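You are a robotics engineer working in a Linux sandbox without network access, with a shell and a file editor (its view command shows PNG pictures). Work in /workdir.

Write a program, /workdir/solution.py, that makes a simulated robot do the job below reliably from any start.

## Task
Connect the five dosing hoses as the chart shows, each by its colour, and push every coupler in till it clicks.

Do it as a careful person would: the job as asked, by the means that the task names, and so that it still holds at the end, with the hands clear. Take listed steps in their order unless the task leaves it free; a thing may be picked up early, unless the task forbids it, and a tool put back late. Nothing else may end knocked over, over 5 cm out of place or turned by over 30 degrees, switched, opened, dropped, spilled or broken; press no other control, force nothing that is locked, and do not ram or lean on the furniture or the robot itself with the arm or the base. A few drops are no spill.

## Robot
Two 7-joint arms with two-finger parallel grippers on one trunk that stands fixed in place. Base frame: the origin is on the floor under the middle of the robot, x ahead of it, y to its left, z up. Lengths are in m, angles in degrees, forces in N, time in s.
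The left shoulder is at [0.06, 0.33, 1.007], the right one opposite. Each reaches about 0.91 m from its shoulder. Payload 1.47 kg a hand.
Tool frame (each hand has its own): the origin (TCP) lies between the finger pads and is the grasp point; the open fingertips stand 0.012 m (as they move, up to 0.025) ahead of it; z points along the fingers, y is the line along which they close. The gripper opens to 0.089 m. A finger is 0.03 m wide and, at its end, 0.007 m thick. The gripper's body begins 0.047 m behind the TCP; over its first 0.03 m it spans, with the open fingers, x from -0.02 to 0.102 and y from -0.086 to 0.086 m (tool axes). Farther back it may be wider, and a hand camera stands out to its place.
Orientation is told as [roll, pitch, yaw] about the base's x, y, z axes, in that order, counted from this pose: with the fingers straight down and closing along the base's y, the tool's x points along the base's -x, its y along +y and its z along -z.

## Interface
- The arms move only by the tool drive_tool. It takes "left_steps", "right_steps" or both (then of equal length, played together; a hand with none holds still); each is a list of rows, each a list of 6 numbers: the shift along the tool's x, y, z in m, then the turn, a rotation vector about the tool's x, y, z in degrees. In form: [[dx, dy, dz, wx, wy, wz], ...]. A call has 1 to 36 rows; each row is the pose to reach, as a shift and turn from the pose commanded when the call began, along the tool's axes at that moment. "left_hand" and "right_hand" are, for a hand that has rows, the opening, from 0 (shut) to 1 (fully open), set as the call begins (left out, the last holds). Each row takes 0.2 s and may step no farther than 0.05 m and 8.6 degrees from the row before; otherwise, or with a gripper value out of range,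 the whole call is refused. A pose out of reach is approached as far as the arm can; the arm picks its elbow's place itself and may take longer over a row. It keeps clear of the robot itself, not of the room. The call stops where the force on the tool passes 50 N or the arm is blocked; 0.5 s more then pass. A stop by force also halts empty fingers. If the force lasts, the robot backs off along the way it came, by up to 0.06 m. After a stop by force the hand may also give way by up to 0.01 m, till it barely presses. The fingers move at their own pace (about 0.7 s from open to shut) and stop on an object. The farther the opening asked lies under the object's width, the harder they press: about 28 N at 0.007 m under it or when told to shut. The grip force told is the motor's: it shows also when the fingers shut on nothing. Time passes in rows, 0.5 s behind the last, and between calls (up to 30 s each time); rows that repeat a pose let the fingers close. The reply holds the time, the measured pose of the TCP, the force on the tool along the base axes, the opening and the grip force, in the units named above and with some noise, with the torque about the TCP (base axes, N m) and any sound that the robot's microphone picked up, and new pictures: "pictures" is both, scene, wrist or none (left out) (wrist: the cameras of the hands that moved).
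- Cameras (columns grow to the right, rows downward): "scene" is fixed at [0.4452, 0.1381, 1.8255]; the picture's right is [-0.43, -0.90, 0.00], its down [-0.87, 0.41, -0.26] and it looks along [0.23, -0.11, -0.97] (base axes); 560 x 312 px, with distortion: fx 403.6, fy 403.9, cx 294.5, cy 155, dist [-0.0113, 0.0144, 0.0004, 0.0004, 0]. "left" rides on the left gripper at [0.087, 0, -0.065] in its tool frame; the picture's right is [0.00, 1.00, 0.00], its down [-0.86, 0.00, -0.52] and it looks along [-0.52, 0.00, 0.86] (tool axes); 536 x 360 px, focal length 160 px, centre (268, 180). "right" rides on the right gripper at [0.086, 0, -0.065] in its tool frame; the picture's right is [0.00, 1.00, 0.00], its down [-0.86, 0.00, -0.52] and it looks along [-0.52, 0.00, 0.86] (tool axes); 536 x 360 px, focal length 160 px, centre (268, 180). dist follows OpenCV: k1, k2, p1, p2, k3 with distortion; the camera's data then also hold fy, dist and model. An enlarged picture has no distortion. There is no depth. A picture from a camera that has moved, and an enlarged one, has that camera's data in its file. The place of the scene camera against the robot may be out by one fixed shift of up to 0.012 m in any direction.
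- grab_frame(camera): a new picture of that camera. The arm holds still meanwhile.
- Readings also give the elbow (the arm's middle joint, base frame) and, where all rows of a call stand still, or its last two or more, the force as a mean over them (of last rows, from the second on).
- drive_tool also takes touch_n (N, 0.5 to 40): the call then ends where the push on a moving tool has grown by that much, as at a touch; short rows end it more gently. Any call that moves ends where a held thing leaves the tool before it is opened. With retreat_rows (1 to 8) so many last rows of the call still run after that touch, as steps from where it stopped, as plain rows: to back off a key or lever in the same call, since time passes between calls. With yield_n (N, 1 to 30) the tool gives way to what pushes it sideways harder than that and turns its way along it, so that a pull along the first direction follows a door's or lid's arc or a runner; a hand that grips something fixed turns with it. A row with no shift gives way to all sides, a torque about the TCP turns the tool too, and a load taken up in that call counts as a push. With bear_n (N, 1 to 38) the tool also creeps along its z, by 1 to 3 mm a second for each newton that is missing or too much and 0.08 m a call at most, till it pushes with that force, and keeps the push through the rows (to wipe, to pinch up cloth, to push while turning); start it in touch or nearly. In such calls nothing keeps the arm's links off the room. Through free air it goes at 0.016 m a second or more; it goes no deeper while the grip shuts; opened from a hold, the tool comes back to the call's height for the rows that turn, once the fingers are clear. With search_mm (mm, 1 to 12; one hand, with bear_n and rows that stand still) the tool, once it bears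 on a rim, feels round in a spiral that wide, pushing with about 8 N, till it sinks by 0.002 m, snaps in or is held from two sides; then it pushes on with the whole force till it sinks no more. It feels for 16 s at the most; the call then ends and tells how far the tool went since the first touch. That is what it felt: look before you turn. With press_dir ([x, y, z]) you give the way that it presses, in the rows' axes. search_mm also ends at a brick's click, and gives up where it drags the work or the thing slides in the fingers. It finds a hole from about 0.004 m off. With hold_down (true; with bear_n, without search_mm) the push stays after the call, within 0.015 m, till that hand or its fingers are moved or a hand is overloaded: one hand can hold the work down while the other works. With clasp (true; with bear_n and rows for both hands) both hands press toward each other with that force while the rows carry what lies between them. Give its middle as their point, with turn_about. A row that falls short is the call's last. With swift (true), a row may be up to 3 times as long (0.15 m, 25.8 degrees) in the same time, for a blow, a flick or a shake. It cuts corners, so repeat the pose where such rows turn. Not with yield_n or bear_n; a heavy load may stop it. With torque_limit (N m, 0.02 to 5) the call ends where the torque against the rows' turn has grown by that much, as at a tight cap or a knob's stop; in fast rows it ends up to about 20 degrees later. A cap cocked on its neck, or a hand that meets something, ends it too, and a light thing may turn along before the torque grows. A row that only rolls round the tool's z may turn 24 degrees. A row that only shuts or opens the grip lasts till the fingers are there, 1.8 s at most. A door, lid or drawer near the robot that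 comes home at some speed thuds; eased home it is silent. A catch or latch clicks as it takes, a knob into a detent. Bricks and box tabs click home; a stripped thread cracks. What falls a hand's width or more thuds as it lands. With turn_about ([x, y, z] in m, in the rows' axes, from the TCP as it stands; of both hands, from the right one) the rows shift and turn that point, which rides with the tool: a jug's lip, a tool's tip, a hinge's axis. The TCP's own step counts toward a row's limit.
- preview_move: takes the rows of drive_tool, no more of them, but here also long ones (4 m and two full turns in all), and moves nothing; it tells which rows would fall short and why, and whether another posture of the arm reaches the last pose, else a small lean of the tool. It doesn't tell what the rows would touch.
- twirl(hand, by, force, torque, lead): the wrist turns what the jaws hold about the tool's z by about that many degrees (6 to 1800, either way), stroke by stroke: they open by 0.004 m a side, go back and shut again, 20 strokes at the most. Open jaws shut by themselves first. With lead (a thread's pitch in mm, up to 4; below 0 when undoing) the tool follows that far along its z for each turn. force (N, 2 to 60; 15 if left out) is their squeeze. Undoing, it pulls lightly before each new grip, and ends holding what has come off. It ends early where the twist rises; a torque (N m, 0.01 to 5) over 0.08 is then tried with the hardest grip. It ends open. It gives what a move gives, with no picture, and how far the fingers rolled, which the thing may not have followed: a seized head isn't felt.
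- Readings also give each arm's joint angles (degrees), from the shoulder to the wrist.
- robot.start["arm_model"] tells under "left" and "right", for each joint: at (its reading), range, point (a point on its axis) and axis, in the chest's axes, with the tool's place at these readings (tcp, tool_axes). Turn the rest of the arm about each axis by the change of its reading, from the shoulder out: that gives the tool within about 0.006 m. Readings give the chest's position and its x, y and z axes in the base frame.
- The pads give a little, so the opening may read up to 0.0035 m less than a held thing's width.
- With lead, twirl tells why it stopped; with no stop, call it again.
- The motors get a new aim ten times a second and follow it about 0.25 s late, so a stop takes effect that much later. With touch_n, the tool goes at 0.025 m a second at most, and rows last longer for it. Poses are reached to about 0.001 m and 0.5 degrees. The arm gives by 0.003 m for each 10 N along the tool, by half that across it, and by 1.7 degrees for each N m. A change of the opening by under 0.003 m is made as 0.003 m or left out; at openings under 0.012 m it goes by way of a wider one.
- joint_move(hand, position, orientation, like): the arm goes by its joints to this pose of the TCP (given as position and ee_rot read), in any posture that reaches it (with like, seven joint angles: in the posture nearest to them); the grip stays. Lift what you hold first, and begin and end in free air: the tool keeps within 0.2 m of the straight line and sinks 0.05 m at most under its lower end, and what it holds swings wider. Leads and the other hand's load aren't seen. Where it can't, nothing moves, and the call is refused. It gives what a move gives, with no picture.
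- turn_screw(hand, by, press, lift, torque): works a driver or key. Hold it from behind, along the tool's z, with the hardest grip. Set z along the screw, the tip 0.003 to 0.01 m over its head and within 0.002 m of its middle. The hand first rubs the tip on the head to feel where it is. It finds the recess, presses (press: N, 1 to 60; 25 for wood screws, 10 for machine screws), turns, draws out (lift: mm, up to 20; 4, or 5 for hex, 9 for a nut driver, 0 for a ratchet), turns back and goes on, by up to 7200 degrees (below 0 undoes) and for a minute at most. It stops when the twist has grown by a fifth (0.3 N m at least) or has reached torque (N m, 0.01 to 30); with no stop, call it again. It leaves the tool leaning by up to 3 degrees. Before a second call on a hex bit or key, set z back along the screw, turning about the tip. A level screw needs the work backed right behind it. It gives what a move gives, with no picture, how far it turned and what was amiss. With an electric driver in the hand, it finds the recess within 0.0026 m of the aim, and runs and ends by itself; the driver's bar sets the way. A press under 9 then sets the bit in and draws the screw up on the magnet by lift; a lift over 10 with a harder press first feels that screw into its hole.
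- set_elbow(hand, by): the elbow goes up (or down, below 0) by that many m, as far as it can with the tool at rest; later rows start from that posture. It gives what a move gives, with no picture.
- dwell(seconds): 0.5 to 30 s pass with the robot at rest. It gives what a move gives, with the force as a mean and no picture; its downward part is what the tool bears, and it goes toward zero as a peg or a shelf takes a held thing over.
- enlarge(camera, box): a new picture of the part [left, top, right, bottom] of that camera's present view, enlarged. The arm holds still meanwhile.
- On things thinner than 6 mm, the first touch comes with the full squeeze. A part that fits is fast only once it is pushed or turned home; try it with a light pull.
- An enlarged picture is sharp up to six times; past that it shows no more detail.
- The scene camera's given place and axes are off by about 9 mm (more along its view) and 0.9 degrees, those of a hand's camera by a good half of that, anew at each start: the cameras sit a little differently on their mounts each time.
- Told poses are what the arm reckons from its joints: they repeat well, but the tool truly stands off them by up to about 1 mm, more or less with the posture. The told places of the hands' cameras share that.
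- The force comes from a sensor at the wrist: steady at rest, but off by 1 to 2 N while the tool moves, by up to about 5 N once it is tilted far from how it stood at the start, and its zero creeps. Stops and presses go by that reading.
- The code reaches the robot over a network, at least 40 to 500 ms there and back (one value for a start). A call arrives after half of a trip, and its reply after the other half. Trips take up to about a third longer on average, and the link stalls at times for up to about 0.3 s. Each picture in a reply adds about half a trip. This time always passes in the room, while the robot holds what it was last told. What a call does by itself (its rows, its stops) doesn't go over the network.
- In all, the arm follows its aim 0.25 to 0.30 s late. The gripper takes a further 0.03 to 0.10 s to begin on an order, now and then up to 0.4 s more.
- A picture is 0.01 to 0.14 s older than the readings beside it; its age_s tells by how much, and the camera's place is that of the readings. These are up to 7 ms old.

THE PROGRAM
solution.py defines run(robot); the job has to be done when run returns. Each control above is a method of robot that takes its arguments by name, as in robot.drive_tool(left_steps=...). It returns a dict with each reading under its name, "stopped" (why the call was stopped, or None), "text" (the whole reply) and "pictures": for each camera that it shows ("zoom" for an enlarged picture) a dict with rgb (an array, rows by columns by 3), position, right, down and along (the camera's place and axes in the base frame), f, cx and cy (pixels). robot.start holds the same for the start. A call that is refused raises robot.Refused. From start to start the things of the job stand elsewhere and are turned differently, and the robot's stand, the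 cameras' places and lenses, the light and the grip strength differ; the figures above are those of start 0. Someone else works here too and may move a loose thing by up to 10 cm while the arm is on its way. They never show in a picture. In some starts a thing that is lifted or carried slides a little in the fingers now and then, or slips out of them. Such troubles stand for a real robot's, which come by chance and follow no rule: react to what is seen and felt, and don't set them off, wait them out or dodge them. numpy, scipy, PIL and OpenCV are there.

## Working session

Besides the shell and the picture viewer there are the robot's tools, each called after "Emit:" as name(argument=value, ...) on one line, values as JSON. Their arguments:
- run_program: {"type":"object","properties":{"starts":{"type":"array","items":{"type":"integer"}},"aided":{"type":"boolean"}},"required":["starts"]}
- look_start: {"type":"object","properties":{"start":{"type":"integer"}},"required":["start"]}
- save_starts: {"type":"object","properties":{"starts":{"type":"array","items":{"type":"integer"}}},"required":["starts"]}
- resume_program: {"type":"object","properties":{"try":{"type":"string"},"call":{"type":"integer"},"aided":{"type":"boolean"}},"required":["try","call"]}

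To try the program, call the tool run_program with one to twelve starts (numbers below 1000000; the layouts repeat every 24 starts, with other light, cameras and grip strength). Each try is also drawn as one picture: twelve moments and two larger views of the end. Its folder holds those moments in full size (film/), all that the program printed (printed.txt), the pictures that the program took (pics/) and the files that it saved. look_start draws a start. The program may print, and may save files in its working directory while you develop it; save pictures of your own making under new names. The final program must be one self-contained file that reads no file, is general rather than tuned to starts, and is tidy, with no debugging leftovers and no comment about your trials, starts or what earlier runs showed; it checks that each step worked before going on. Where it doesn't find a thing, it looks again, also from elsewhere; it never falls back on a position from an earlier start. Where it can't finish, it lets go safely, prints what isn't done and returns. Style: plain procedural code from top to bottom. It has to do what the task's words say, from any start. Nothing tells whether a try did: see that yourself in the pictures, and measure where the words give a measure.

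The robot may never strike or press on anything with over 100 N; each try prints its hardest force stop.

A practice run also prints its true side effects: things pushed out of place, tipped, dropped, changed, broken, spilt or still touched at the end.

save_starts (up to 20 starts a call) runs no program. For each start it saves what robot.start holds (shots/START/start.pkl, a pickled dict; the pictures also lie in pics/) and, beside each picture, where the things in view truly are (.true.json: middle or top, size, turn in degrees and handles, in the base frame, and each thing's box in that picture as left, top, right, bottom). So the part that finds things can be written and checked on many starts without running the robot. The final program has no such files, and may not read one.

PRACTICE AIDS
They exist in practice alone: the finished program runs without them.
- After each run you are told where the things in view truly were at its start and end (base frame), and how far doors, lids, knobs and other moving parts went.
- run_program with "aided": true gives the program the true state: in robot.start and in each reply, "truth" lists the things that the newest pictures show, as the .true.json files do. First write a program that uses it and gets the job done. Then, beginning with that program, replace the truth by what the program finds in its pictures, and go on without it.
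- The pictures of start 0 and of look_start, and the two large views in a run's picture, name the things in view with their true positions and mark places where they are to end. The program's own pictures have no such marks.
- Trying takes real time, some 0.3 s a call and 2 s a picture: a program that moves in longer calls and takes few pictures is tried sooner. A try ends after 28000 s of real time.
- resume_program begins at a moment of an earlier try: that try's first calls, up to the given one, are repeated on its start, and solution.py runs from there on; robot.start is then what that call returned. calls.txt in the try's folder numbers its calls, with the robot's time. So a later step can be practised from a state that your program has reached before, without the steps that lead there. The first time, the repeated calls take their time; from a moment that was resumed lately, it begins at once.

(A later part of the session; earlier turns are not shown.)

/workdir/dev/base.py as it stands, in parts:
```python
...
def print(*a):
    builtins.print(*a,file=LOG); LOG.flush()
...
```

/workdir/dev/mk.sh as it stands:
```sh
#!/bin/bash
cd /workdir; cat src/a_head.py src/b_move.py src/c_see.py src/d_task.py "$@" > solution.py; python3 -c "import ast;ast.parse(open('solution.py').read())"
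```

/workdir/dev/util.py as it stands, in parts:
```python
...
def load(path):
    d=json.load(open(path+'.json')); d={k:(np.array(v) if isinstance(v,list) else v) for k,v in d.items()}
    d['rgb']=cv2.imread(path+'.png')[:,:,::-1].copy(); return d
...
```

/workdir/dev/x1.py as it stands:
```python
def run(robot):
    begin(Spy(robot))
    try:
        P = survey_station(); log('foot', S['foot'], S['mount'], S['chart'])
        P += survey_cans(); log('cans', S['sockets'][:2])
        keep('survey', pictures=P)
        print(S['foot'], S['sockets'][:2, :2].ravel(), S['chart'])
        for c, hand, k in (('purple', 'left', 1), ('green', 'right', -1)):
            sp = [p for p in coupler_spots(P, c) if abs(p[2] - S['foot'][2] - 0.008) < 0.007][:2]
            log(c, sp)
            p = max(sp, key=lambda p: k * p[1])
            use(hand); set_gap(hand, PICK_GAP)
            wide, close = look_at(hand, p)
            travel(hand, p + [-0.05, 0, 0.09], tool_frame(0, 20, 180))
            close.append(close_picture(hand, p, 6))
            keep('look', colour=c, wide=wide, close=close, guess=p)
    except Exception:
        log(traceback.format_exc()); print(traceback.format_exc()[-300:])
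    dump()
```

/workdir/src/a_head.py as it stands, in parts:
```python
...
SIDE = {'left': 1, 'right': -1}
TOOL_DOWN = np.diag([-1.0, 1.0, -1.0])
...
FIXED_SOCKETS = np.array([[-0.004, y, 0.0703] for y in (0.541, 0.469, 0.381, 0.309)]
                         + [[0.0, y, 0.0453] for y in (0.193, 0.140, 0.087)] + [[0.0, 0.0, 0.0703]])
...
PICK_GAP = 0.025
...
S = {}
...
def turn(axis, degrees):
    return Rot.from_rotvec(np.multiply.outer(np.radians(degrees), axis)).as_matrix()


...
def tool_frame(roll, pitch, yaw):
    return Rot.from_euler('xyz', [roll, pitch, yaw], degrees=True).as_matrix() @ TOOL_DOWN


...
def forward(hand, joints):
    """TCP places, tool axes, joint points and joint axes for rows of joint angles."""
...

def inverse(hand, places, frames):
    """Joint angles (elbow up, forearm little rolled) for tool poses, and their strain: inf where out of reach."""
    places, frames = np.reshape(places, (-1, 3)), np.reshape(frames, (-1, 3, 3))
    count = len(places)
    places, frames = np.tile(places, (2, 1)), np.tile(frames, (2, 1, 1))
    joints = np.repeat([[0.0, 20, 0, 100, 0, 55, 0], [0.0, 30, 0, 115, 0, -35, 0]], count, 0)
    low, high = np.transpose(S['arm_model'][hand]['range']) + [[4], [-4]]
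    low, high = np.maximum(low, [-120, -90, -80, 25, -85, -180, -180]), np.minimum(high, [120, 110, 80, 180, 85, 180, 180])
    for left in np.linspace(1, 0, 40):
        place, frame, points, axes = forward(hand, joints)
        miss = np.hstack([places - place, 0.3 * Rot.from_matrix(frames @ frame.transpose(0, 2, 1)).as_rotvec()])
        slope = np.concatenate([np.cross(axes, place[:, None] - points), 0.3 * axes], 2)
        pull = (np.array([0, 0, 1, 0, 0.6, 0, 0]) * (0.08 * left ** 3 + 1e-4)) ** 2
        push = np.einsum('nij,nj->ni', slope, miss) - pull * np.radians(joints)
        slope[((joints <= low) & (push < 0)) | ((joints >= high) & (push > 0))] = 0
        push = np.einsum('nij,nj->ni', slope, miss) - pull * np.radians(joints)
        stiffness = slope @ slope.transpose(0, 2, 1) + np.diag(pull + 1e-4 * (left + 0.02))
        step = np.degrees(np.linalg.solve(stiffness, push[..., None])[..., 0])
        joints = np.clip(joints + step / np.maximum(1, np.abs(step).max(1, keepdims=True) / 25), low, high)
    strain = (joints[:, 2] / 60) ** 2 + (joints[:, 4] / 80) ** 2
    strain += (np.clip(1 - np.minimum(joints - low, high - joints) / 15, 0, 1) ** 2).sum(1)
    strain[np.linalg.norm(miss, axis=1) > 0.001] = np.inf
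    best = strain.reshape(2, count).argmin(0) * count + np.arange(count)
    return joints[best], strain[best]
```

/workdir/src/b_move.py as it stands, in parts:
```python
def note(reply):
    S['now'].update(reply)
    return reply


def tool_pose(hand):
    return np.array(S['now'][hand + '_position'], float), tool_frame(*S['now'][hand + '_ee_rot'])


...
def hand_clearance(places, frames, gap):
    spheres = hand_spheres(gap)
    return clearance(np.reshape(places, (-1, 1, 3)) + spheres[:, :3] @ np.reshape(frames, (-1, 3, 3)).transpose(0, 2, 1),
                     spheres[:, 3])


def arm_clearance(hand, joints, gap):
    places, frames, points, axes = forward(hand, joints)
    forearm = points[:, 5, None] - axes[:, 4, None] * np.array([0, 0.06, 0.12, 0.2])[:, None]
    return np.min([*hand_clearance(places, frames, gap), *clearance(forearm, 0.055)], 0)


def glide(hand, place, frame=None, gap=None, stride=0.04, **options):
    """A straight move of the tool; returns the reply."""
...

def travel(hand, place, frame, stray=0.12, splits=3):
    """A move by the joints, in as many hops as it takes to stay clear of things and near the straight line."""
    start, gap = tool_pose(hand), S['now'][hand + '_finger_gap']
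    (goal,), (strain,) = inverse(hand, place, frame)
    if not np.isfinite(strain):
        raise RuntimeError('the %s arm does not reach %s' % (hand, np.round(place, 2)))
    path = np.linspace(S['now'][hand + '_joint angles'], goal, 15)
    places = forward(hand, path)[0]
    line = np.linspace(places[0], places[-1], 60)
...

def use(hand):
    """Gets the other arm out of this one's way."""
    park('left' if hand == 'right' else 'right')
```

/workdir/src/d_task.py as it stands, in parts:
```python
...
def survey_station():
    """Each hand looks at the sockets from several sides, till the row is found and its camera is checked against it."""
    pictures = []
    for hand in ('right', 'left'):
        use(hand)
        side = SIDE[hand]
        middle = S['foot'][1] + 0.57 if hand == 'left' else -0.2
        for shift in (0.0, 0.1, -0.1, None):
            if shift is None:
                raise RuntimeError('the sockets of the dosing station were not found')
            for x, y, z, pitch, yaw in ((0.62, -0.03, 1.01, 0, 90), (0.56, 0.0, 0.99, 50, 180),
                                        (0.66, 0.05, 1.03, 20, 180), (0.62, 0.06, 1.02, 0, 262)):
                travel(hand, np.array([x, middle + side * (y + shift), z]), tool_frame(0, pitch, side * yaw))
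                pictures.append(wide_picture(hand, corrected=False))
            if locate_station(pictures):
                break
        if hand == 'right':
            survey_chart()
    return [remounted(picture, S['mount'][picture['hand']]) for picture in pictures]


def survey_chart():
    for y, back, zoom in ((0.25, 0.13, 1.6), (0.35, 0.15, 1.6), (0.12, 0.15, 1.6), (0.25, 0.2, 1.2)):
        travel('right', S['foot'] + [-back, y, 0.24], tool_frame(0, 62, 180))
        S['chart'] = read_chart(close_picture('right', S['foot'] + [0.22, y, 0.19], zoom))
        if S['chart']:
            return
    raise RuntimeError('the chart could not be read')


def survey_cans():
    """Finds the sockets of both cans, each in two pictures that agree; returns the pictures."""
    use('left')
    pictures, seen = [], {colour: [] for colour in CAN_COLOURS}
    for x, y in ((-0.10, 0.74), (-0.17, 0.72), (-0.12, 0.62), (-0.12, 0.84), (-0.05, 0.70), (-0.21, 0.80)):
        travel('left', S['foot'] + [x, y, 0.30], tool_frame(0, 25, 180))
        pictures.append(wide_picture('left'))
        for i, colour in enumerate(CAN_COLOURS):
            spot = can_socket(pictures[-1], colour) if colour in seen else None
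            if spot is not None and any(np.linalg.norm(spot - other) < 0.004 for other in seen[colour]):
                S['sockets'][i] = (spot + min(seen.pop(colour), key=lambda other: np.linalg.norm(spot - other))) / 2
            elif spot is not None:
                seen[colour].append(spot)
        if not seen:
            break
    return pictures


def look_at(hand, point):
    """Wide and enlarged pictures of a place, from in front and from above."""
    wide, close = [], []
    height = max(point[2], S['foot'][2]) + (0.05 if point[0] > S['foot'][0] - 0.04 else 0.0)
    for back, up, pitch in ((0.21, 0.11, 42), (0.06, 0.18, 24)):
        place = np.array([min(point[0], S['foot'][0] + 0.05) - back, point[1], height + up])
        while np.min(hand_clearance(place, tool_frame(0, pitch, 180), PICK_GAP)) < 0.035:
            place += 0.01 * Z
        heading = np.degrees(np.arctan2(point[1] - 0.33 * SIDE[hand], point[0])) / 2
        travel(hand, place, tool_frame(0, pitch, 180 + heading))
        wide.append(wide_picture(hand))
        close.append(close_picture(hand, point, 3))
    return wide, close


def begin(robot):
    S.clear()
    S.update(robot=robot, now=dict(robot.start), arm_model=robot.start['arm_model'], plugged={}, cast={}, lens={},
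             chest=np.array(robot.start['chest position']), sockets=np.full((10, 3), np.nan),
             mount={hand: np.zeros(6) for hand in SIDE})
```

Emit:
run_program(starts=[6,13,8,11])

```text
start 6: the program ran to its end; ended at 25 s after 15 calls; force stops 0; side effects: none; picture: runs/009_start6/film.png
truly, at the start (base frame, m): blue dosing hose middle [0.6, 0.049, 0.744]; blue coupler middle [0.599, 0.312, 0.748], turned -29.0 degrees; blue coupler middle [0.6, -0.214, 0.748], turned -27.0 degrees; green dosing hose middle [0.662, -0.295, 0.744]; green coupler middle [0.664, -0.147, 0.748], turned -28.0 degrees; green coupler middle [0.658, -0.443, 0.748], turned -13.0 degrees; red dosing hose middle [0.572, -0.2, 0.744]; red coupler middle [0.561, 0.012, 0.748], turned 6.0 degrees; red coupler middle [0.584, -0.413, 0.748], turned 3.0 degrees; yellow dosing hose middle [0.646, 0.23, 0.744]; yellow coupler middle [0.635, 0.463, 0.748], turned 16.0 degrees; yellow coupler middle [0.658, -0.003, 0.748], turned 32.0 degrees; purple dosing hose middle [0.571, 0.276, 0.744]; purple coupler middle [0.584, 0.448, 0.748], turned -21.0 degrees; purple coupler middle [0.559, 0.103, 0.748], turned -20.0 degrees; rinse aid jerrycan middle [0.743, 0.246, 0.823], turned -84.0 degrees
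truly, at the end (base frame, m): blue dosing hose middle [0.6, 0.049, 0.744]; blue coupler middle [0.599, 0.312, 0.748], turned -29.0 degrees; blue coupler middle [0.6, -0.214, 0.748], turned -27.0 degrees; green dosing hose middle [0.662, -0.295, 0.744]; green coupler middle [0.664, -0.147, 0.748], turned -28.0 degrees; green coupler middle [0.658, -0.443, 0.748], turned -13.0 degrees; red dosing hose middle [0.572, -0.2, 0.744]; red coupler middle [0.561, 0.012, 0.748], turned 6.0 degrees; red coupler middle [0.584, -0.413, 0.748], turned 3.0 degrees; yellow dosing hose middle [0.646, 0.23, 0.744]; yellow coupler middle [0.635, 0.463, 0.748], turned 16.0 degrees; yellow coupler middle [0.658, -0.003, 0.748], turned 32.0 degrees; purple dosing hose middle [0.571, 0.276, 0.744]; purple coupler middle [0.584, 0.448, 0.748], turned -21.0 degrees; purple coupler middle [0.559, 0.103, 0.748], turned -20.0 degrees; rinse aid jerrycan middle [0.743, 0.246, 0.823], turned -84.0 degrees
truly, parts that move: cutlery polisher stop button slides from 0 (shut) to 4 (open) mm: -0 at the start, -0 to -0 on the way, -0 at the end
tattr(s.r, name)(**kw)
             ~~~~~~~~~~~~~~~~~~^^^^^^
           ~~~~~~~~~~~~^^
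Refused: it found no way there; nothing moved

start 13: the program ran to its end; ended at 62 s after 38 calls; force stops 0; side effects: none; picture: runs/009_start13/film.png
truly, at the start (base frame, m): blue dosing hose middle [0.613, 0.01, 0.744]; blue coupler middle [0.613, 0.273, 0.748], turned -34.0 degrees; blue coupler middle [0.613, -0.253, 0.748], turned -31.0 degrees; green dosing hose middle [0.671, -0.294, 0.744]; green coupler middle [0.658, -0.146, 0.748], turned -22.0 degrees; green coupler middle [0.683, -0.441, 0.748], turned -7.0 degrees; red dosing hose middle [0.569, -0.226, 0.744]; red coupler middle [0.561, -0.014, 0.748], turned 5.0 degrees; red coupler middle [0.576, -0.439, 0.748], turned 2.0 degrees; yellow dosing hose middle [0.64, 0.204, 0.744]; yellow coupler middle [0.621, 0.436, 0.748], turned 18.0 degrees; yellow coupler middle [0.66, -0.029, 0.748], turned 34.0 degrees; purple dosing hose middle [0.583, 0.288, 0.744]; purple coupler middle [0.583, 0.461, 0.748], turned -17.0 degrees; purple coupler middle [0.582, 0.115, 0.748], turned -16.0 degrees; rinse aid jerrycan middle [0.754, 0.261, 0.823], turned -89.0 degrees
truly, at the end (base frame, m): blue dosing hose middle [0.613, 0.01, 0.744]; blue coupler middle [0.613, 0.273, 0.748], turned -34.0 degrees; blue coupler middle [0.613, -0.253, 0.748], turned -31.0 degrees; green dosing hose middle [0.671, -0.294, 0.744]; green coupler middle [0.658, -0.146, 0.748], turned -22.0 degrees; green coupler middle [0.683, -0.441, 0.748], turned -7.0 degrees; red dosing hose middle [0.569, -0.226, 0.744]; red coupler middle [0.561, -0.014, 0.748], turned 5.0 degrees; red coupler middle [0.576, -0.439, 0.748], turned 2.0 degrees; yellow dosing hose middle [0.64, 0.204, 0.744];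 yellow coupler middle [0.621, 0.436, 0.748], turned 18.0 degrees; yellow coupler middle [0.66, -0.029, 0.748], turned 34.0 degrees; purple dosing hose middle [0.583, 0.288, 0.744]; purple coupler middle [0.583, 0.461, 0.748], turned -17.0 degrees; purple coupler middle [0.582, 0.115, 0.748], turned -16.0 degrees; cutlery polisher stop button middle [0.564, 0.62, 0.77], slid to -0.0 (shut 0.0, open 0.004)
truly, parts that move: cutlery polisher stop button slides from 0 (shut) to 4 (open) mm: -0 at the start, -0 to -0 on the way, -0 at the end
[ 0.7273 -0.4156  0.7372] [0.76   0.403  0.7134 0.2606] {'yellow': [0, 2], 'blue': [1, 4], 'red': [3, 6], 'purple': [5, 7], 'green': [8, 9]}
tion.py", line 699, in run
    travel(hand, p + [-0.05, 0, 0.09], tool_frame(0, 20, 180))
    ~~~~~~^^^^^^^^^^^^^^^^^^^^^^^^^^^^^^^^^^^^^^^^^^^^^^^^^^^^
  File "solution.py", line 231, in travel
    raise RuntimeError('no clear way for the %s arm' % hand)
RuntimeError: no clear way for the left arm

start 8: the program ran to its end; ended at 50 s after 31 calls; force stops 0; side effects: none; picture: runs/009_start8/film.png
truly, at the start (base frame, m): blue dosing hose middle [0.61, -0.13, 0.744]; blue coupler middle [0.599, 0.133, 0.748], turned -27.0 degrees; blue coupler middle [0.62, -0.392, 0.748], turned -25.0 degrees; green dosing hose middle [0.631, -0.389, 0.744]; green coupler middle [0.639, -0.241, 0.748], turned -31.0 degrees; green coupler middle [0.621, -0.537, 0.748], turned -16.0 degrees; red dosing hose middle [0.574, -0.307, 0.744]; red coupler middle [0.566, -0.094, 0.748], turned 5.0 degrees; red coupler middle [0.582, -0.519, 0.748], turned 2.0 degrees; yellow dosing hose middle [0.641, 0.098, 0.744]; yellow coupler middle [0.635, 0.331, 0.748], turned 15.0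 degrees; yellow coupler middle [0.649, -0.135, 0.748], turned 29.0 degrees; purple dosing hose middle [0.582, 0.159, 0.744]; purple coupler middle [0.589, 0.332, 0.748], turned -19.0 degrees; purple coupler middle [0.577, -0.013, 0.748], turned -18.0 degrees
truly, at the end (base frame, m): blue dosing hose middle [0.61, -0.13, 0.744]; blue coupler middle [0.599, 0.133, 0.748], turned -27.0 degrees; blue coupler middle [0.62, -0.392, 0.748], turned -25.0 degrees; green dosing hose middle [0.631, -0.389, 0.744]; green coupler middle [0.639, -0.241, 0.748], turned -31.0 degrees; green coupler middle [0.621, -0.537, 0.748], turned -16.0 degrees; red dosing hose middle [0.574, -0.307, 0.744]; red coupler middle [0.566, -0.094, 0.748], turned 5.0 degrees; red coupler middle [0.582, -0.519, 0.748], turned 2.0 degrees; yellow dosing hose middle [0.641, 0.098, 0.744]; yellow coupler middle [0.635, 0.331, 0.748], turned 15.0 degrees; yellow coupler middle [0.649, -0.135, 0.748], turned 29.0 degrees; purple dosing hose middle [0.582, 0.159, 0.744]; purple coupler middle [0.589, 0.332, 0.748], turned -19.0 degrees; purple coupler middle [0.577, -0.013, 0.748], turned -18.0 degrees; cutlery polisher stop button middle [0.564, 0.52, 0.77], slid to -0.0 (shut 0.0, open 0.004)
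truly, parts that move: cutlery polisher stop button slides from 0 (shut) to 4 (open) mm: -0 at the start, -0 to -0 on the way, -0 at the end
[ 0.7317 -0.5162  0.7406] [0.7142 0.2933 0.7134 0.1629] {'yellow': [0, 2], 'blue': [1, 4], 'red': [3, 6], 'purple': [5, 7], 'green': [8, 9]}
tattr(s.r, name)(**kw)
             ~~~~~~~~~~~~~~~~~~^^^^^^
           ~~~~~~~~~~~~^^
Refused: it found no way there; nothing moved

start 11: the program ran to its end; ended at 52 s after 28 calls; force stops 0; side effects: none; picture: runs/009_start11/film.png
truly, at the start (base frame, m): blue dosing hose middle [0.667, 0.033, 0.744]; blue coupler middle [0.691, 0.295, 0.748], turned 18.0 degrees; blue coupler middle [0.67, -0.229, 0.748], turned 39.0 degrees; green dosing hose middle [0.668, -0.293, 0.744]; green coupler middle [0.648, -0.146, 0.748], turned 14.0 degrees; green coupler middle [0.695, -0.439, 0.748], turned 27.0 degrees; red dosing hose middle [0.577, -0.231, 0.744]; red coupler middle [0.574, -0.018, 0.748], turned 4.0 degrees; red coupler middle [0.58, -0.444, 0.748], turned 1.0 degrees; yellow dosing hose middle [0.631, 0.231, 0.744]; yellow coupler middle [0.623, 0.463, 0.748], turned 15.0 degrees; yellow coupler middle [0.639, -0.002, 0.748], turned 32.0 degrees; purple dosing hose middle [0.566, 0.275, 0.744]; purple coupler middle [0.57, 0.448, 0.748], turned -18.0 degrees; purple coupler middle [0.563, 0.102, 0.748], turned -17.0 degrees
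truly, at the end (base frame, m): blue dosing hose middle [0.667, 0.033, 0.744]; blue coupler middle [0.691, 0.295, 0.748], turned 18.0 degrees; blue coupler middle [0.67, -0.229, 0.748], turned 39.0 degrees; green dosing hose middle [0.668, -0.293, 0.744]; green coupler middle [0.648, -0.146, 0.748], turned 14.0 degrees; green coupler middle [0.695, -0.439, 0.748], turned 27.0 degrees; red dosing hose middle [0.577, -0.231, 0.744]; red coupler middle [0.574, -0.018, 0.748], turned 4.0 degrees; red coupler middle [0.58, -0.444, 0.748], turned 1.0 degrees; yellow dosing hose middle [0.631, 0.231, 0.744]; yellow coupler middle [0.623, 0.463, 0.748], turned 15.0 degrees; yellow coupler middle [0.639, -0.002, 0.748], turned 32.0 degrees; purple dosing hose middle [0.566, 0.275, 0.744]; purple coupler middle [0.57, 0.448, 0.748], turned -18.0 degrees; purple coupler middle [0.563, 0.102, 0.748], turned -17.0 degrees; cutlery polisher stop button middle [0.564, 0.62, 0.77], slid to -0.0 (shut 0.0, open 0.004)
truly, parts that move: cutlery polisher stop button slides from 0 (shut) to 4 (open) mm: -0 at the start, -0 to -0 on the way, -0 at the end
[ 0.7295 -0.4153  0.7409] [0.7538 0.4047 0.7596 0.2665] {'yellow': [0, 2], 'blue': [1, 4], 'red': [3, 6], 'purple': [5, 7], 'green': [8, 9]}
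tattr(s.r, name)(**kw)
             ~~~~~~~~~~~~~~~~~~^^^^^^
           ~~~~~~~~~~~~^^
Refused: it found no way there; nothing moved
```

```bash
cd /workdir; tail -n 14 runs/009_start6/log.txt | head -3| cut -c1-200; grep -v "^ *File\|^    \|grab_fr" runs/009_start6/log.txt | cut -c1-200; grep -v "^ *File\|^    \|grab_fr" runs/009_start8/log.txt | cut -c1-200|tail -n 22; grep -A12 Traceback runs/009_start{6,8,11}/log.txt | grep "in \|travel(" | cut -c1-150; tail -n 3 runs/009_start{6,8,11}/calls.txt | cut -c1-300
```

```text
    reply = note(S['robot'].joint_move(hand=hand, position=[float(v) for v in place], orientation=angles.tolist(),
                 ~~~~~~~~~~~~~~~~~~~~~^^^^^^^^^^^^^^^^^^^^^^^^^^^^^^^^^^^^^^^^^^^^^^^^^^^^^^^^^^^^^^^^^^^^^^^^^^^^
                                       like=goal.tolist()))
   0.0 #1 joint l  [0.3597, 0.5204, 1.0604] [-31 -37  -1 138   0  63  -2] dq 1 F [-0.1, 0.1, 0.3] gap 0.0887  
   3.8 #2 joint r  [0.62, -0.1698, 1.0095] [ 16  21   1  82   0  76 -74] dq 0 F [-0.2, 0.3, -0.2] gap 0.0887  
   6.0 #4 joint r  [0.5594, -0.2001, 0.9895] [  8 -10   2 140 -82   7  88] dq 3 F [-0.4, 0.2, 0.5] gap 0.0887  
  10.1 #6 joint r  [0.6598, -0.2497, 1.0301] [  6  10   2 101  -4  49  10] dq 2 F [-0.1, 0.3, 0.5] gap 0.0887  
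  12.5 #8 joint r  [0.6202, -0.2598, 1.0202] [ 8 17 -1 86  0 77 89] dq 1 F [0.1, 0.1, 0.3] gap 0.0887  
  15.0 #10 joint r  [0.6009, -0.1647, 0.9814] [ 38  11  -3 137  54 -38 -30] dq 1 F [-0.2, 0.5, 0.3] gap 0.0887  
  18.7 #11 enlarge [102, 0, 437, 225]
  18.7 #12 joint r  [0.3596, -0.5201, 1.0597] [-32 -37  -1 139   0  63  -2] dq 1 F [-0.1, 0.3, 0.1] gap 0.0887  
  21.9 #13 joint l  [0.6206, 0.1253, 1.0096] [ 19  25   2  77  -1  78 -70] dq 1 F [-0.3, -0.2, 0.1] gap 0.0887  
  24.8 #15 joint_move REFUSED it found no way there; nothing moved
  24.8 Traceback (most recent call last):
Refused: it found no way there; nothing moved

  15.5 #10 joint r  [0.6018, -0.266, 0.9806] [ 24   3  -9 148  23 -35 -11] dq 8 F [0.4, -0.3, 0.0] gap 0.0889  
  19.3 #11 enlarge [102, 0, 437, 225]
  19.3 #12 joint r  [0.3591, -0.5203, 1.06] [-32 -37  -1 139   0  63  -2] dq 0 F [-0.2, -0.2, 0.2] gap 0.0889  
  22.4 #13 joint l  [0.6199, 0.0232, 1.0101] [ 29  36   0  60   0  84 -61] dq 0 F [-0.6, 0.1, -0.2] gap 0.0889  
  25.0 #15 joint l  [0.5599, 0.0538, 0.9897] [ 35   0  -3 127 -74  25  95] dq 2 F [-1.8, 0.2, 0.1] gap 0.0889  
  29.1 #17 joint l  [0.6607, 0.1038, 1.0299] [ 21  18   2  89 -10  54  28] dq 3 F [-1.2, -0.2, 0.0] gap 0.0889  
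  31.5 #19 joint l  [0.6204, 0.1137, 1.0204] [ 23  26  -2  74   1  80 103] dq 2 F [-0.3, -0.1, -0.3] gap 0.0889  
  34.1 foot [ 0.7317 -0.5162  0.7406] {'left': array([ 0.0002,  0.0002,  0.0132,  0.0007, -0.0083, -0.0009]), 'right': array([ 0.0007, -0.0053, -0.0065, -0.0087, -0.0083, -0.0022])} {'yellow': [0, 2],
  34.1 #21 joint l  [0.6316, 0.2235, 1.0405] [ 11   2   1 111  -7  42  16] dq 0 F [-1.1, -0.2, 0.2] gap 0.0889  
  37.8 #23 joint l  [0.5614, 0.2037, 1.0409] [ 13 -10   3 124 -10  42  22] dq 2 F [-1.1, -0.3, -0.1] gap 0.0889  
  39.4 #25 joint l  [0.6119, 0.1051, 1.0406] [ 24   6   1 106 -15  46  33] dq 1 F [-1.3, -0.2, 0.0] gap 0.0889  
  41.8 cans [[0.7142 0.2933 0.8966]
 [0.7134 0.1629 0.8966]]
  41.8 purple [array([ 0.5776, -0.0127,  0.7519]), array([0.5883, 0.3308, 0.7496])]
  41.8 #27 drive l {'left_hand': 0.28} [0.6115, 0.1033, 1.0408] [ 25   6   1 105 -15  46  34]  F [-1.2, -0.4, 0.1] gap 0.0248  
  44.8 #28 joint l  [0.4941, 0.2175, 0.9504] [  8 -19   7 152 -23  15  36] dq 0 F [-1.4, 0.0, 0.2] gap 0.0248  
  46.8 #29 joint l  [0.4361, 0.2747, 0.9049] [ -4 -28  13 172 -11  -2  21] dq 0 F [-1.4, 0.0, 0.4] gap 0.0248  
  48.3 #30 joint l  [0.4071, 0.3027, 0.8825] [-20 -29   9 177 -54 -14  46] dq 0 F [-1.3, 0.1, 0.1] gap 0.0248  
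  50.1 #31 joint_move REFUSED it found no way there; nothing moved
  50.1 Traceback (most recent call last):
Refused: it found no way there; nothing moved

runs/009_start6/log.txt-  File "solution.py", line 689, in run
runs/009_start6/log.txt-  File "solution.py", line 584, in survey_station
runs/009_start6/log.txt-    travel(hand, np.array([x, middle + side * (y + shift), z]), tool_frame(0, pitch, side * yaw))
runs/009_start6/log.txt-  File "solution.py", line 233, in travel
runs/009_start6/log.txt-    reply = note(S['robot'].joint_move(hand=hand, position=[float(v) for v in place], orientation=angles.tolist(),
runs/009_start6/log.txt-  File "solution.py", line 656, in call
runs/009_start8/log.txt-  File "solution.py", line 698, in run
runs/009_start8/log.txt-  File "solution.py", line 629, in look_at
runs/009_start8/log.txt-    travel(hand, place, tool_frame(0, pitch, 180 + heading))
runs/009_start8/log.txt-  File "solution.py", line 229, in travel
runs/009_start8/log.txt-    return travel(hand, place, frame, stray, splits - 1)
runs/009_start8/log.txt-  File "solution.py", line 229, in travel
runs/009_start8/log.txt-    return travel(hand, place, frame, stray, splits - 1)
runs/009_start8/log.txt-  File "solution.py", line 229, in travel
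runs/009_start8/log.txt-    return travel(hand, place, frame, stray, splits - 1)
runs/009_start11/log.txt-  File "solution.py", line 698, in run
runs/009_start11/log.txt-  File "solution.py", line 629, in look_at
runs/009_start11/log.txt-    travel(hand, place, tool_frame(0, pitch, 180 + heading))
runs/009_start11/log.txt-  File "solution.py", line 229, in travel
runs/009_start11/log.txt-    return travel(hand, place, frame, stray, splits - 1)
runs/009_start11/log.txt-  File "solution.py", line 229, in travel
runs/009_start11/log.txt-    return travel(hand, place, frame, stray, splits - 1)
runs/009_start11/log.txt-  File "solution.py", line 233, in travel
runs/009_start11/log.txt-    reply = note(S['robot'].joint_move(hand=hand, position=[float(v) for v in place], orientation=angles.tolist(),
==> runs/009_start6/calls.txt <==
12 21.9 s joint_move
13 24.8 s joint_move
14 24.9 s grab_frame

==> runs/009_start8/calls.txt <==
28 46.8 s joint_move
29 48.3 s joint_move
30 50.1 s joint_move

==> runs/009_start11/calls.txt <==
25 47.8 s drive_tool
26 49.6 s joint_move
27 51.0 s joint_move
```

```bash
cd /workdir && python3 - <<'E'
s=open('src/b_move.py').read()
a=s.index('def travel'); b=s.index('def use(')
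s=s[:a]+'''def shifted(hand, joints, place):
    """The posture with the TCP moved to a place by shoulder and elbow alone."""
    joints, free = np.array(joints, float), [0, 1, 3]
    for _ in range(8):
        (now,), _, (points,), (axes,) = forward(hand, joints)
        slope = np.cross(axes, now - points)[free]
        joints[free] += np.degrees(np.linalg.solve(slope @ slope.T + 1e-3 * np.eye(3), slope @ (place - now)))
    return np.clip(joints, *joint_limits(hand))


def hop(hand, goal, pose=None, stray=0.12, splits=3):
    """Goes by the joints to a posture, in as many hops as it takes to stay clear and near the straight line."""
    gap = S['now'][hand + '_finger_gap']
    path = np.linspace(S['now'][hand + '_joint angles'], goal, 15)
    places, frames = forward(hand, path)[:2]
    near = np.linalg.norm(places[:, None] - np.linspace(places[0], places[-1], 60), axis=2).min(1).max() < stray
    level = places[:, 2].min() > min(places[0, 2], places[-1, 2]) - min(0.03, stray / 2)
    room = arm_clearance(hand, path, gap)
    if (near and level and room.min() > min(0.025, room[0] - 0.004, room[-1] - 0.004)) or not splits:
        if room.min() < min(0.001, room[0] - 0.003, room[-1] - 0.003):
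            raise RuntimeError('no clear way for the %s arm' % hand)
        place, frame = pose or (places[-1], frames[-1])
        angles = Rot.from_matrix(frame @ TOOL_DOWN).as_euler('xyz', degrees=True)
        try:
            reply = note(S['robot'].joint_move(hand=hand, position=place.tolist(), orientation=angles.tolist(),
                                               like=goal.tolist()))
        except S['robot'].Refused:
            if not splits:
                return glide(hand, place, frame)
        else:
            if reply['stopped']:
                raise RuntimeError('the %s arm met something: %s' % (hand, reply['stopped']))
            return reply
    middles = [shifted(hand, path[7], (places[0] + places[-1]) / 2 + k * np.array([-0.006, 0, 0.012])) for k in range(8)]
    rooms = np.minimum(arm_clearance(hand, middles, gap), min(0.04, max(room[0], room[-1])))
    hop(hand, middles[rooms.argmax()], None, stray, splits - 1)
    return hop(hand, goal, pose, stray, splits - 1)


def travel(hand, place, frame, stray=0.12):
    (goal,), (strain,) = inverse(hand, place, frame)
    if not np.isfinite(strain):
        raise RuntimeError('the %s arm does not reach %s' % (hand, np.round(place, 2)))
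    hop(hand, goal, (np.array(place, float), frame), stray)


def facing(hand, place, pitch):
    """Tool axes that point straight away from the shoulder, raised by an angle from straight down, camera on top."""
    away = place - S['chest'] - S['arm_model'][hand]['point'][0]
    return tool_frame(0, pitch, 180 + np.degrees(np.arctan2(away[1], away[0])))


def park(hand):
    place = np.array([0.38, SIDE[hand] * 0.52, 1.06])
    if np.linalg.norm(tool_pose(hand)[0] - place) > 0.02:
        travel(hand, place, facing(hand, place, 15))


'''+s[b:]
s=s.replace('''def arm_clearance(hand, joints, gap):
''','''def arm_clearance(hand, joints, gap):
    if 'foot' not in S:
        return np.ones(len(joints))
''')
open('src/b_move.py','w').write(s)
s=open('src/a_head.py').read()
s=s.replace('''    low, high = np.transpose(S['arm_model'][hand]['range']) + [[4], [-4]]
    low, high = np.maximum(low, [-120, -90, -80, 25, -85, -180, -180]), np.minimum(high, [120, 110, 80, 180, 85, 180, 180])
''','''    low, high = joint_limits(hand)
''').replace('''def inverse(''','''def joint_limits(hand):
    low, high = np.transpose(S['arm_model'][hand]['range']) + [[4], [-4]]
    return np.maximum(low, [-120, -90, -80, 25, -85, -180, -180]), np.minimum(high, [120, 110, 80, 168, 85, 180, 180])


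def inverse(''')
open('src/a_head.py','w').write(s)
s=open('src/d_task.py').read()
s=s.replace('''            for x, y, z, pitch, yaw in ((0.62, -0.03, 1.01, 0, 90), (0.56, 0.0, 0.99, 50, 180),
                                        (0.66, 0.05, 1.03, 20, 180), (0.62, 0.06, 1.02, 0, 262)):
                travel(hand, np.array([x, middle + side * (y + shift), z]), tool_frame(0, pitch, side * yaw))
''','''            for x, y, z, pitch, roll in ((0.62, -0.06, 1.0, 0, -95), (0.62, 0.06, 1.0, 0, 85),
                                         (0.66, -0.03, 1.02, 25, 0), (0.63, -0.05, 0.96, 72, 0)):
                place = np.array([x, middle + side * (y + shift), z])
                travel(hand, place, facing(hand, place, pitch) @ turn(Z, -side * roll))
''')
s=s.replace('''        travel('right', S['foot'] + [-back, y, 0.24], tool_frame(0, 62, 180))
''','''        place = S['foot'] + [-back, y, 0.24]
        travel('right', place, facing('right', place, 66) @ turn(Z, 0))
''').replace(" @ turn(Z, 0))",")")
s=s.replace('''        travel('left', S['foot'] + [x, y, 0.30], tool_frame(0, 25, 180))
''','''        place = S['foot'] + [x, y, 0.30]
        travel('left', place, facing('left', place, 25))
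''')
a=s.index('def look_at'); b=s.index('def begin')
s=s[:a]+'''def look_at(hand, point):
    """Wide and enlarged pictures of a place, from in front and from above."""
    wide, close = [], []
    for back, up, pitch in ((0.18, 0.12, 24), (0.05, 0.17, 21)):
        start = np.array([min(point[0], S['foot'][0] + 0.02) - back, point[1], max(point[2], S['foot'][2]) + up])
        places = start + np.outer(np.arange(12), 0.02 * Z)
        frames = np.array([facing(hand, place, pitch) for place in places])
        good = (inverse(hand, places, frames)[1] < 0.6) & (np.min(hand_clearance(places, frames, PICK_GAP), 0) > 0.04)
        travel(hand, places[good.argmax()], frames[good.argmax()])
        wide.append(wide_picture(hand))
        close.append(close_picture(hand, point, 3.5))
    return wide, close


'''+s[b:]
open('src/d_task.py','w').write(s)
s=open('dev/x1.py').read()
s=s.replace("travel(hand, p + [-0.05, 0, 0.09], tool_frame(0, 20, 180))","glide(hand, p + [-0.05, 0, 0.1]) if hand == 'right' else None")
open('dev/x1.py','w').write(s)
E
cat > dev/fake.py <<'E'
# a kinematic stand-in for the robot, to check motion planning offline
class Fake:
    class Refused(Exception): pass
    def __init__(s, st=0):
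        s.start=pickle.load(open(f'/workdir/shots/{st}/start.pkl','rb')); s.verbose=True
    def reply(s,h,q):
        p,R=forward(h,q)[:2]
        r={h+'_position':p[0].tolist(),h+'_ee_rot':Rot.from_matrix(R[0]@TOOL_DOWN).as_euler('xyz',degrees=True).tolist(),h+'_joint angles':list(q),'stopped':None,'text':''}
        return r
    def joint_move(s,hand,position,orientation,like):
        if s.verbose: print('   jm',hand,np.round(position,3),np.round(like).astype(int),'room %.3f'%arm_clearance(hand,np.linspace(S['now'][hand+'_joint angles'],like,15),S['now'][hand+'_finger_gap']).min())
        s.hops=getattr(s,'hops',0)+1
        return s.reply(hand,like)
    def drive_tool(s,**kw):
        h='left' if 'left_steps' in kw else 'right'; row=np.array(kw[h+'_steps'][-1]); p,R=tool_pose(h)
        q,st=inverse(h,p+R@row[:3],R@Rot.from_rotvec(row[3:],degrees=True).as_matrix())
        if s.verbose: print('   dr',h,np.round(p+R@row[:3],3),np.round(q[0]).astype(int),st)
        r=s.reply(h,q[0])
        if h+'_hand' in kw: r[h+'_finger_gap']=max(0.0185,kw[h+'_hand']*0.089)
        return r
def setup(st=0,dy=0.0):
    begin(Fake(st)); S['foot']=np.array([0.73,-0.415+dy,0.74]); S['sockets'][2:]=S['foot']+FIXED_SOCKETS
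    S['sockets'][:2]=[[0.758,0.404+dy,0.896],[0.72,0.258+dy,0.896]]
    S['chart']={'yellow': [0, 2], 'blue': [1, 4], 'red': [3, 6], 'purple': [5, 7], 'green': [8, 9]}
E
cat > dev/t7.py <<'E'
exec(open('dev/lib.py').read()); exec(open('dev/fake.py').read())
wide_picture=lambda *a,**k: None
close_picture=lambda *a,**k: None
locate_station=lambda p: True
read_chart=lambda p: 1
remounted=lambda p,o: p
for dy in (-0.1,0.11):
    setup(0,dy)
    try: survey_station()
    except TypeError: pass
    for h,p in (('left',[0.56,0.44+dy,0.748]),('left',[0.56,0.1+dy,0.748]),('right',[0.56,-0.33,0.748]),('right',[0.68,0.1,0.76])):
        print(h,p); use(h); S['now'][h+'_finger_gap']=0.025; look_at(h,np.array(p))
E
python3 dev/t7.py
```

```text
   jm left [0.38 0.52 1.06] [-31 -33   0 136   0  62   0] room 0.104
   jm right [ 0.62 -0.14  1.  ] [ 19  23   0  81   0  76 -95] room 0.158
   jm right [ 0.62 -0.26  1.  ] [ 7 17  0 89  0 73 85] room 0.119
   jm right [ 0.66 -0.17  1.02] [ 15  10   0 105   0  40   0] room 0.119
   jm right [ 0.63 -0.15  0.96] [ 18  21   0 140   0 -53   0] room 0.115
   jm right [ 0.6   -0.265  0.98 ] [  7   5   0 151   0 -42   0] room 0.131
   jm right [ 0.38 -0.52  1.06] [-31 -33   0 136   0  62   0] room 0.164
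   jm left [0.5   0.258 1.03 ] [  9  -6   0 113   0  74 -48] room 0.091
   jm left [ 0.62  -0.005  1.   ] [ 31  40   0  55   0  85 -95] room 0.107
   jm left [0.62  0.115 1.   ] [21 25  0 78  0 77 85] room 0.087
   jm left [0.66  0.025 1.02 ] [27 21  0 90  0 44  0] room 0.087
   jm left [0.63  0.005 0.96 ] [ 30  28   0 127   0 -47   0] room 0.011
left [0.56, 0.33999999999999997, 0.748]
   jm left [0.38  0.34  0.988] [ -2 -52   0 162   0  46   0] room 0.011
   jm left [0.51  0.34  0.938] [ -1 -14   0 144   0  29   0] room 0.042
left [0.56, 0.0, 0.748]
   jm left [0.38  0.    0.868] [ 46  -4   0 150   0  10   0] room 0.042
   jm left [0.51  0.    0.918] [ 36   8   0 124   0  27   0] room 0.143
right [0.56, -0.33, 0.748]
   jm left [0.38 0.52 1.06] [-31 -33   0 136   0  62   0] room 0.067
   jm right [ 0.38  -0.33   0.988] [  0 -52   0 162   0  46   0] room 0.263
   jm right [ 0.51  -0.33   0.918] [  0 -12   0 146   0  25   0] room 0.151
right [0.68, 0.1, 0.76]
   jm right [0.5  0.1  0.88] [ 44  20   0 115   0  21   0] room 0.113
   jm right [0.63 0.1  0.93] [37 36  0 81  0 43  0] room 0.044
   jm left [0.38 0.52 1.06] [-31 -33   0 136   0  62   0] room 0.154
   jm right [ 0.62 -0.14  1.  ] [ 19  23   0  81   0  76 -95] room 0.158
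   jm right [ 0.62 -0.26  1.  ] [ 7 17  0 89  0 73 85] room 0.119
   jm right [ 0.66 -0.17  1.02] [ 15  10   0 105   0  40   0] room 0.119
   jm right [ 0.63 -0.15  0.96] [ 18  21   0 140   0 -53   0] room 0.125
   jm right [ 0.6   -0.055  0.98 ] [ 27  14   0 138   0 -38   0] room 0.150
   jm right [ 0.49  -0.288  1.02 ] [  6 -33   0 158   0  12   0] room 0.163
   jm right [ 0.38 -0.52  1.06] [-31 -33   0 136   0  62   0] room 0.253
   jm left [0.62  0.205 1.   ] [ 13  19   0  86   0  74 -95] room 0.082
   jm left [0.62  0.325 1.   ] [ 1 17  0 90  0 73 85] room 0.077
   jm left [0.66  0.235 1.02 ] [  9   8   0 108   0  39   0] room 0.082
   jm left [0.63  0.215 0.96 ] [ 11  19   0 143   0 -54   0] room 0.027
left [0.56, 0.55, 0.748]
   jm left [0.38  0.55  0.868] [-35 -17   0 163   0  10   0] room 0.044
   jm left [0.51  0.55  0.938] [-26  -4   0 135   0  29   0] room 0.039
left [0.56, 0.21000000000000002, 0.748]
   jm left [0.38  0.21  0.948] [ 21 -43   0 165   0  34   0] room 0.044
   jm left [0.51  0.21  0.918] [ 15  -9   0 143   0  25   0] room 0.151
right [0.56, -0.33, 0.748]
   jm left [0.38 0.52 1.06] [-31 -33   0 136   0  62   0] room 0.151
   jm right [ 0.38  -0.33   0.988] [  0 -52   0 162   0  46   0] room 0.263
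   jm right [ 0.51  -0.33   0.918] [  0 -12   0 146   0  25   0] room 0.151
right [0.68, 0.1, 0.76]
   jm right [0.5  0.1  0.88] [ 44  20   0 115   0  21   0] room 0.113
   jm right [0.63 0.1  0.93] [37 36  0 81  0 43  0] room 0.105
```

```bash
cd /workdir && sed -i 's/(0.63, -0.05, 0.96, 72, 0)/(0.6, -0.06, 0.96, 72, 0)/' src/d_task.py && dev/mk.sh dev/hook.py dev/x1.py
```

```text
(no output)
```

Emit:
run_program(starts=[6,13,8])

```text
start 6: the program ran to its end; ended at 53 s after 42 calls; force stops 0; side effects: none; picture: runs/010_start6/film.png
truly, at the start (base frame, m): blue dosing hose middle [0.6, 0.049, 0.744]; blue coupler middle [0.599, 0.312, 0.748], turned -29.0 degrees; blue coupler middle [0.6, -0.214, 0.748], turned -27.0 degrees; green dosing hose middle [0.662, -0.295, 0.744]; green coupler middle [0.664, -0.147, 0.748], turned -28.0 degrees; green coupler middle [0.658, -0.443, 0.748], turned -13.0 degrees; red dosing hose middle [0.572, -0.2, 0.744]; red coupler middle [0.561, 0.012, 0.748], turned 6.0 degrees; red coupler middle [0.584, -0.413, 0.748], turned 3.0 degrees; yellow dosing hose middle [0.646, 0.23, 0.744]; yellow coupler middle [0.635, 0.463, 0.748], turned 16.0 degrees; yellow coupler middle [0.658, -0.003, 0.748], turned 32.0 degrees; purple dosing hose middle [0.571, 0.276, 0.744]; purple coupler middle [0.584, 0.448, 0.748], turned -21.0 degrees; purple coupler middle [0.559, 0.103, 0.748], turned -20.0 degrees; rinse aid jerrycan middle [0.743, 0.246, 0.823], turned -84.0 degrees
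truly, at the end (base frame, m): blue dosing hose middle [0.6, 0.049, 0.744]; blue coupler middle [0.599, 0.312, 0.748], turned -29.0 degrees; blue coupler middle [0.6, -0.214, 0.748], turned -27.0 degrees; green dosing hose middle [0.662, -0.295, 0.744]; green coupler middle [0.664, -0.147, 0.748], turned -28.0 degrees; green coupler middle [0.658, -0.443, 0.748], turned -13.0 degrees; red dosing hose middle [0.572, -0.2, 0.744]; red coupler middle [0.561, 0.012, 0.748], turned 6.0 degrees; red coupler middle [0.584, -0.413, 0.748], turned 3.0 degrees; yellow dosing hose middle [0.646, 0.23, 0.744]; yellow coupler middle [0.635, 0.463, 0.748], turned 16.0 degrees; yellow coupler middle [0.658, -0.003, 0.748], turned 32.0 degrees; purple dosing hose middle [0.571, 0.276, 0.744]; purple coupler middle [0.584, 0.448, 0.748], turned -21.0 degrees; purple coupler middle [0.559, 0.103, 0.748], turned -20.0 degrees; cutlery polisher stop button middle [0.564, 0.62, 0.77], slid to -0.0 (shut 0.0, open 0.004)
truly, parts that move: cutlery polisher stop button slides from 0 (shut) to 4 (open) mm: -0 at the start, -0 to -0 on the way, -0 at the end
[ 0.731  -0.4145  0.7406] [0.7198 0.3982 0.7009 0.2422] {'yellow': [0, 2], 'blue': [1, 4], 'red': [3, 6], 'purple': [5, 7], 'green': [8, 9]}

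start 13: the program ran to its end; ended at 61 s after 47 calls; force stops 0; side effects: none; picture: runs/010_start13/film.png
truly, at the start (base frame, m): blue dosing hose middle [0.613, 0.01, 0.744]; blue coupler middle [0.613, 0.273, 0.748], turned -34.0 degrees; blue coupler middle [0.613, -0.253, 0.748], turned -31.0 degrees; green dosing hose middle [0.671, -0.294, 0.744]; green coupler middle [0.658, -0.146, 0.748], turned -22.0 degrees; green coupler middle [0.683, -0.441, 0.748], turned -7.0 degrees; red dosing hose middle [0.569, -0.226, 0.744]; red coupler middle [0.561, -0.014, 0.748], turned 5.0 degrees; red coupler middle [0.576, -0.439, 0.748], turned 2.0 degrees; yellow dosing hose middle [0.64, 0.204, 0.744]; yellow coupler middle [0.621, 0.436, 0.748], turned 18.0 degrees; yellow coupler middle [0.66, -0.029, 0.748], turned 34.0 degrees; purple dosing hose middle [0.583, 0.288, 0.744]; purple coupler middle [0.583, 0.461, 0.748], turned -17.0 degrees; purple coupler middle [0.582, 0.115, 0.748], turned -16.0 degrees; rinse aid jerrycan middle [0.754, 0.261, 0.823], turned -89.0 degrees
truly, at the end (base frame, m): blue dosing hose middle [0.613, 0.01, 0.744]; blue coupler middle [0.613, 0.273, 0.748], turned -34.0 degrees; blue coupler middle [0.613, -0.253, 0.748], turned -31.0 degrees; green dosing hose middle [0.671, -0.294, 0.744]; green coupler middle [0.658, -0.146, 0.748], turned -22.0 degrees; green coupler middle [0.683, -0.441, 0.748], turned -7.0 degrees; red dosing hose middle [0.569, -0.226, 0.744]; red coupler middle [0.561, -0.014, 0.748], turned 5.0 degrees; red coupler middle [0.576, -0.439, 0.748], turned 2.0 degrees; yellow dosing hose middle [0.64, 0.204, 0.744]; yellow coupler middle [0.621, 0.436, 0.748], turned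 18.0 degrees; yellow coupler middle [0.66, -0.029, 0.748], turned 34.0 degrees; purple dosing hose middle [0.583, 0.288, 0.744]; purple coupler middle [0.583, 0.461, 0.748], turned -17.0 degrees; purple coupler middle [0.582, 0.115, 0.748], turned -16.0 degrees; cutlery polisher stop button middle [0.564, 0.62, 0.77], slid to -0.0 (shut 0.0, open 0.004)
truly, parts that move: cutlery polisher stop button slides from 0 (shut) to 4 (open) mm: -0 at the start, -0 to -0 on the way, -0 at the end
[ 0.7281 -0.4154  0.7376] [0.7597 0.403  0.7133 0.2602] {'yellow': [0, 2], 'blue': [1, 4], 'red': [3, 6], 'purple': [5, 7], 'green': [8, 9]}

start 8: the program ran to its end; ended at 63 s after 47 calls; force stops 0; side effects: none; picture: runs/010_start8/film.png
truly, at the start (base frame, m): blue dosing hose middle [0.61, -0.13, 0.744]; blue coupler middle [0.599, 0.133, 0.748], turned -27.0 degrees; blue coupler middle [0.62, -0.392, 0.748], turned -25.0 degrees; green dosing hose middle [0.631, -0.389, 0.744]; green coupler middle [0.639, -0.241, 0.748], turned -31.0 degrees; green coupler middle [0.621, -0.537, 0.748], turned -16.0 degrees; red dosing hose middle [0.574, -0.307, 0.744]; red coupler middle [0.566, -0.094, 0.748], turned 5.0 degrees; red coupler middle [0.582, -0.519, 0.748], turned 2.0 degrees; yellow dosing hose middle [0.641, 0.098, 0.744]; yellow coupler middle [0.635, 0.331, 0.748], turned 15.0 degrees; yellow coupler middle [0.649, -0.135, 0.748], turned 29.0 degrees; purple dosing hose middle [0.582, 0.159, 0.744]; purple coupler middle [0.589, 0.332, 0.748], turned -19.0 degrees; purple coupler middle [0.577, -0.013, 0.748], turned -18.0 degrees
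truly, at the end (base frame, m): blue dosing hose middle [0.61, -0.13, 0.744]; blue coupler middle [0.599, 0.133, 0.748], turned -27.0 degrees; blue coupler middle [0.62, -0.392, 0.748], turned -25.0 degrees; green dosing hose middle [0.631, -0.389, 0.744]; green coupler middle [0.639, -0.241, 0.748], turned -31.0 degrees; green coupler middle [0.621, -0.537, 0.748], turned -16.0 degrees; red dosing hose middle [0.574, -0.307, 0.744]; red coupler middle [0.566, -0.094, 0.748], turned 5.0 degrees; red coupler middle [0.582, -0.519, 0.748], turned 2.0 degrees; yellow dosing hose middle [0.641, 0.098, 0.744]; yellow coupler middle [0.635, 0.331, 0.748], turned 15.0 degrees; yellow coupler middle [0.649, -0.135, 0.748], turned 29.0 degrees; purple dosing hose middle [0.582, 0.159, 0.744]; purple coupler middle [0.589, 0.332, 0.748], turned -19.0 degrees; purple coupler middle [0.577, -0.013, 0.748], turned -18.0 degrees; cutlery polisher stop button middle [0.564, 0.52, 0.77], slid to -0.0 (shut 0.0, open 0.004)
truly, parts that move: cutlery polisher stop button slides from 0 (shut) to 4 (open) mm: -0 at the start, -0 to -0 on the way, -0 at the end
[ 0.7324 -0.5158  0.7407] [0.7135 0.293  0.7129 0.1632] {'yellow': [0, 2], 'blue': [1, 4], 'red': [3, 6], 'purple': [5, 7], 'green': [8, 9]}
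```

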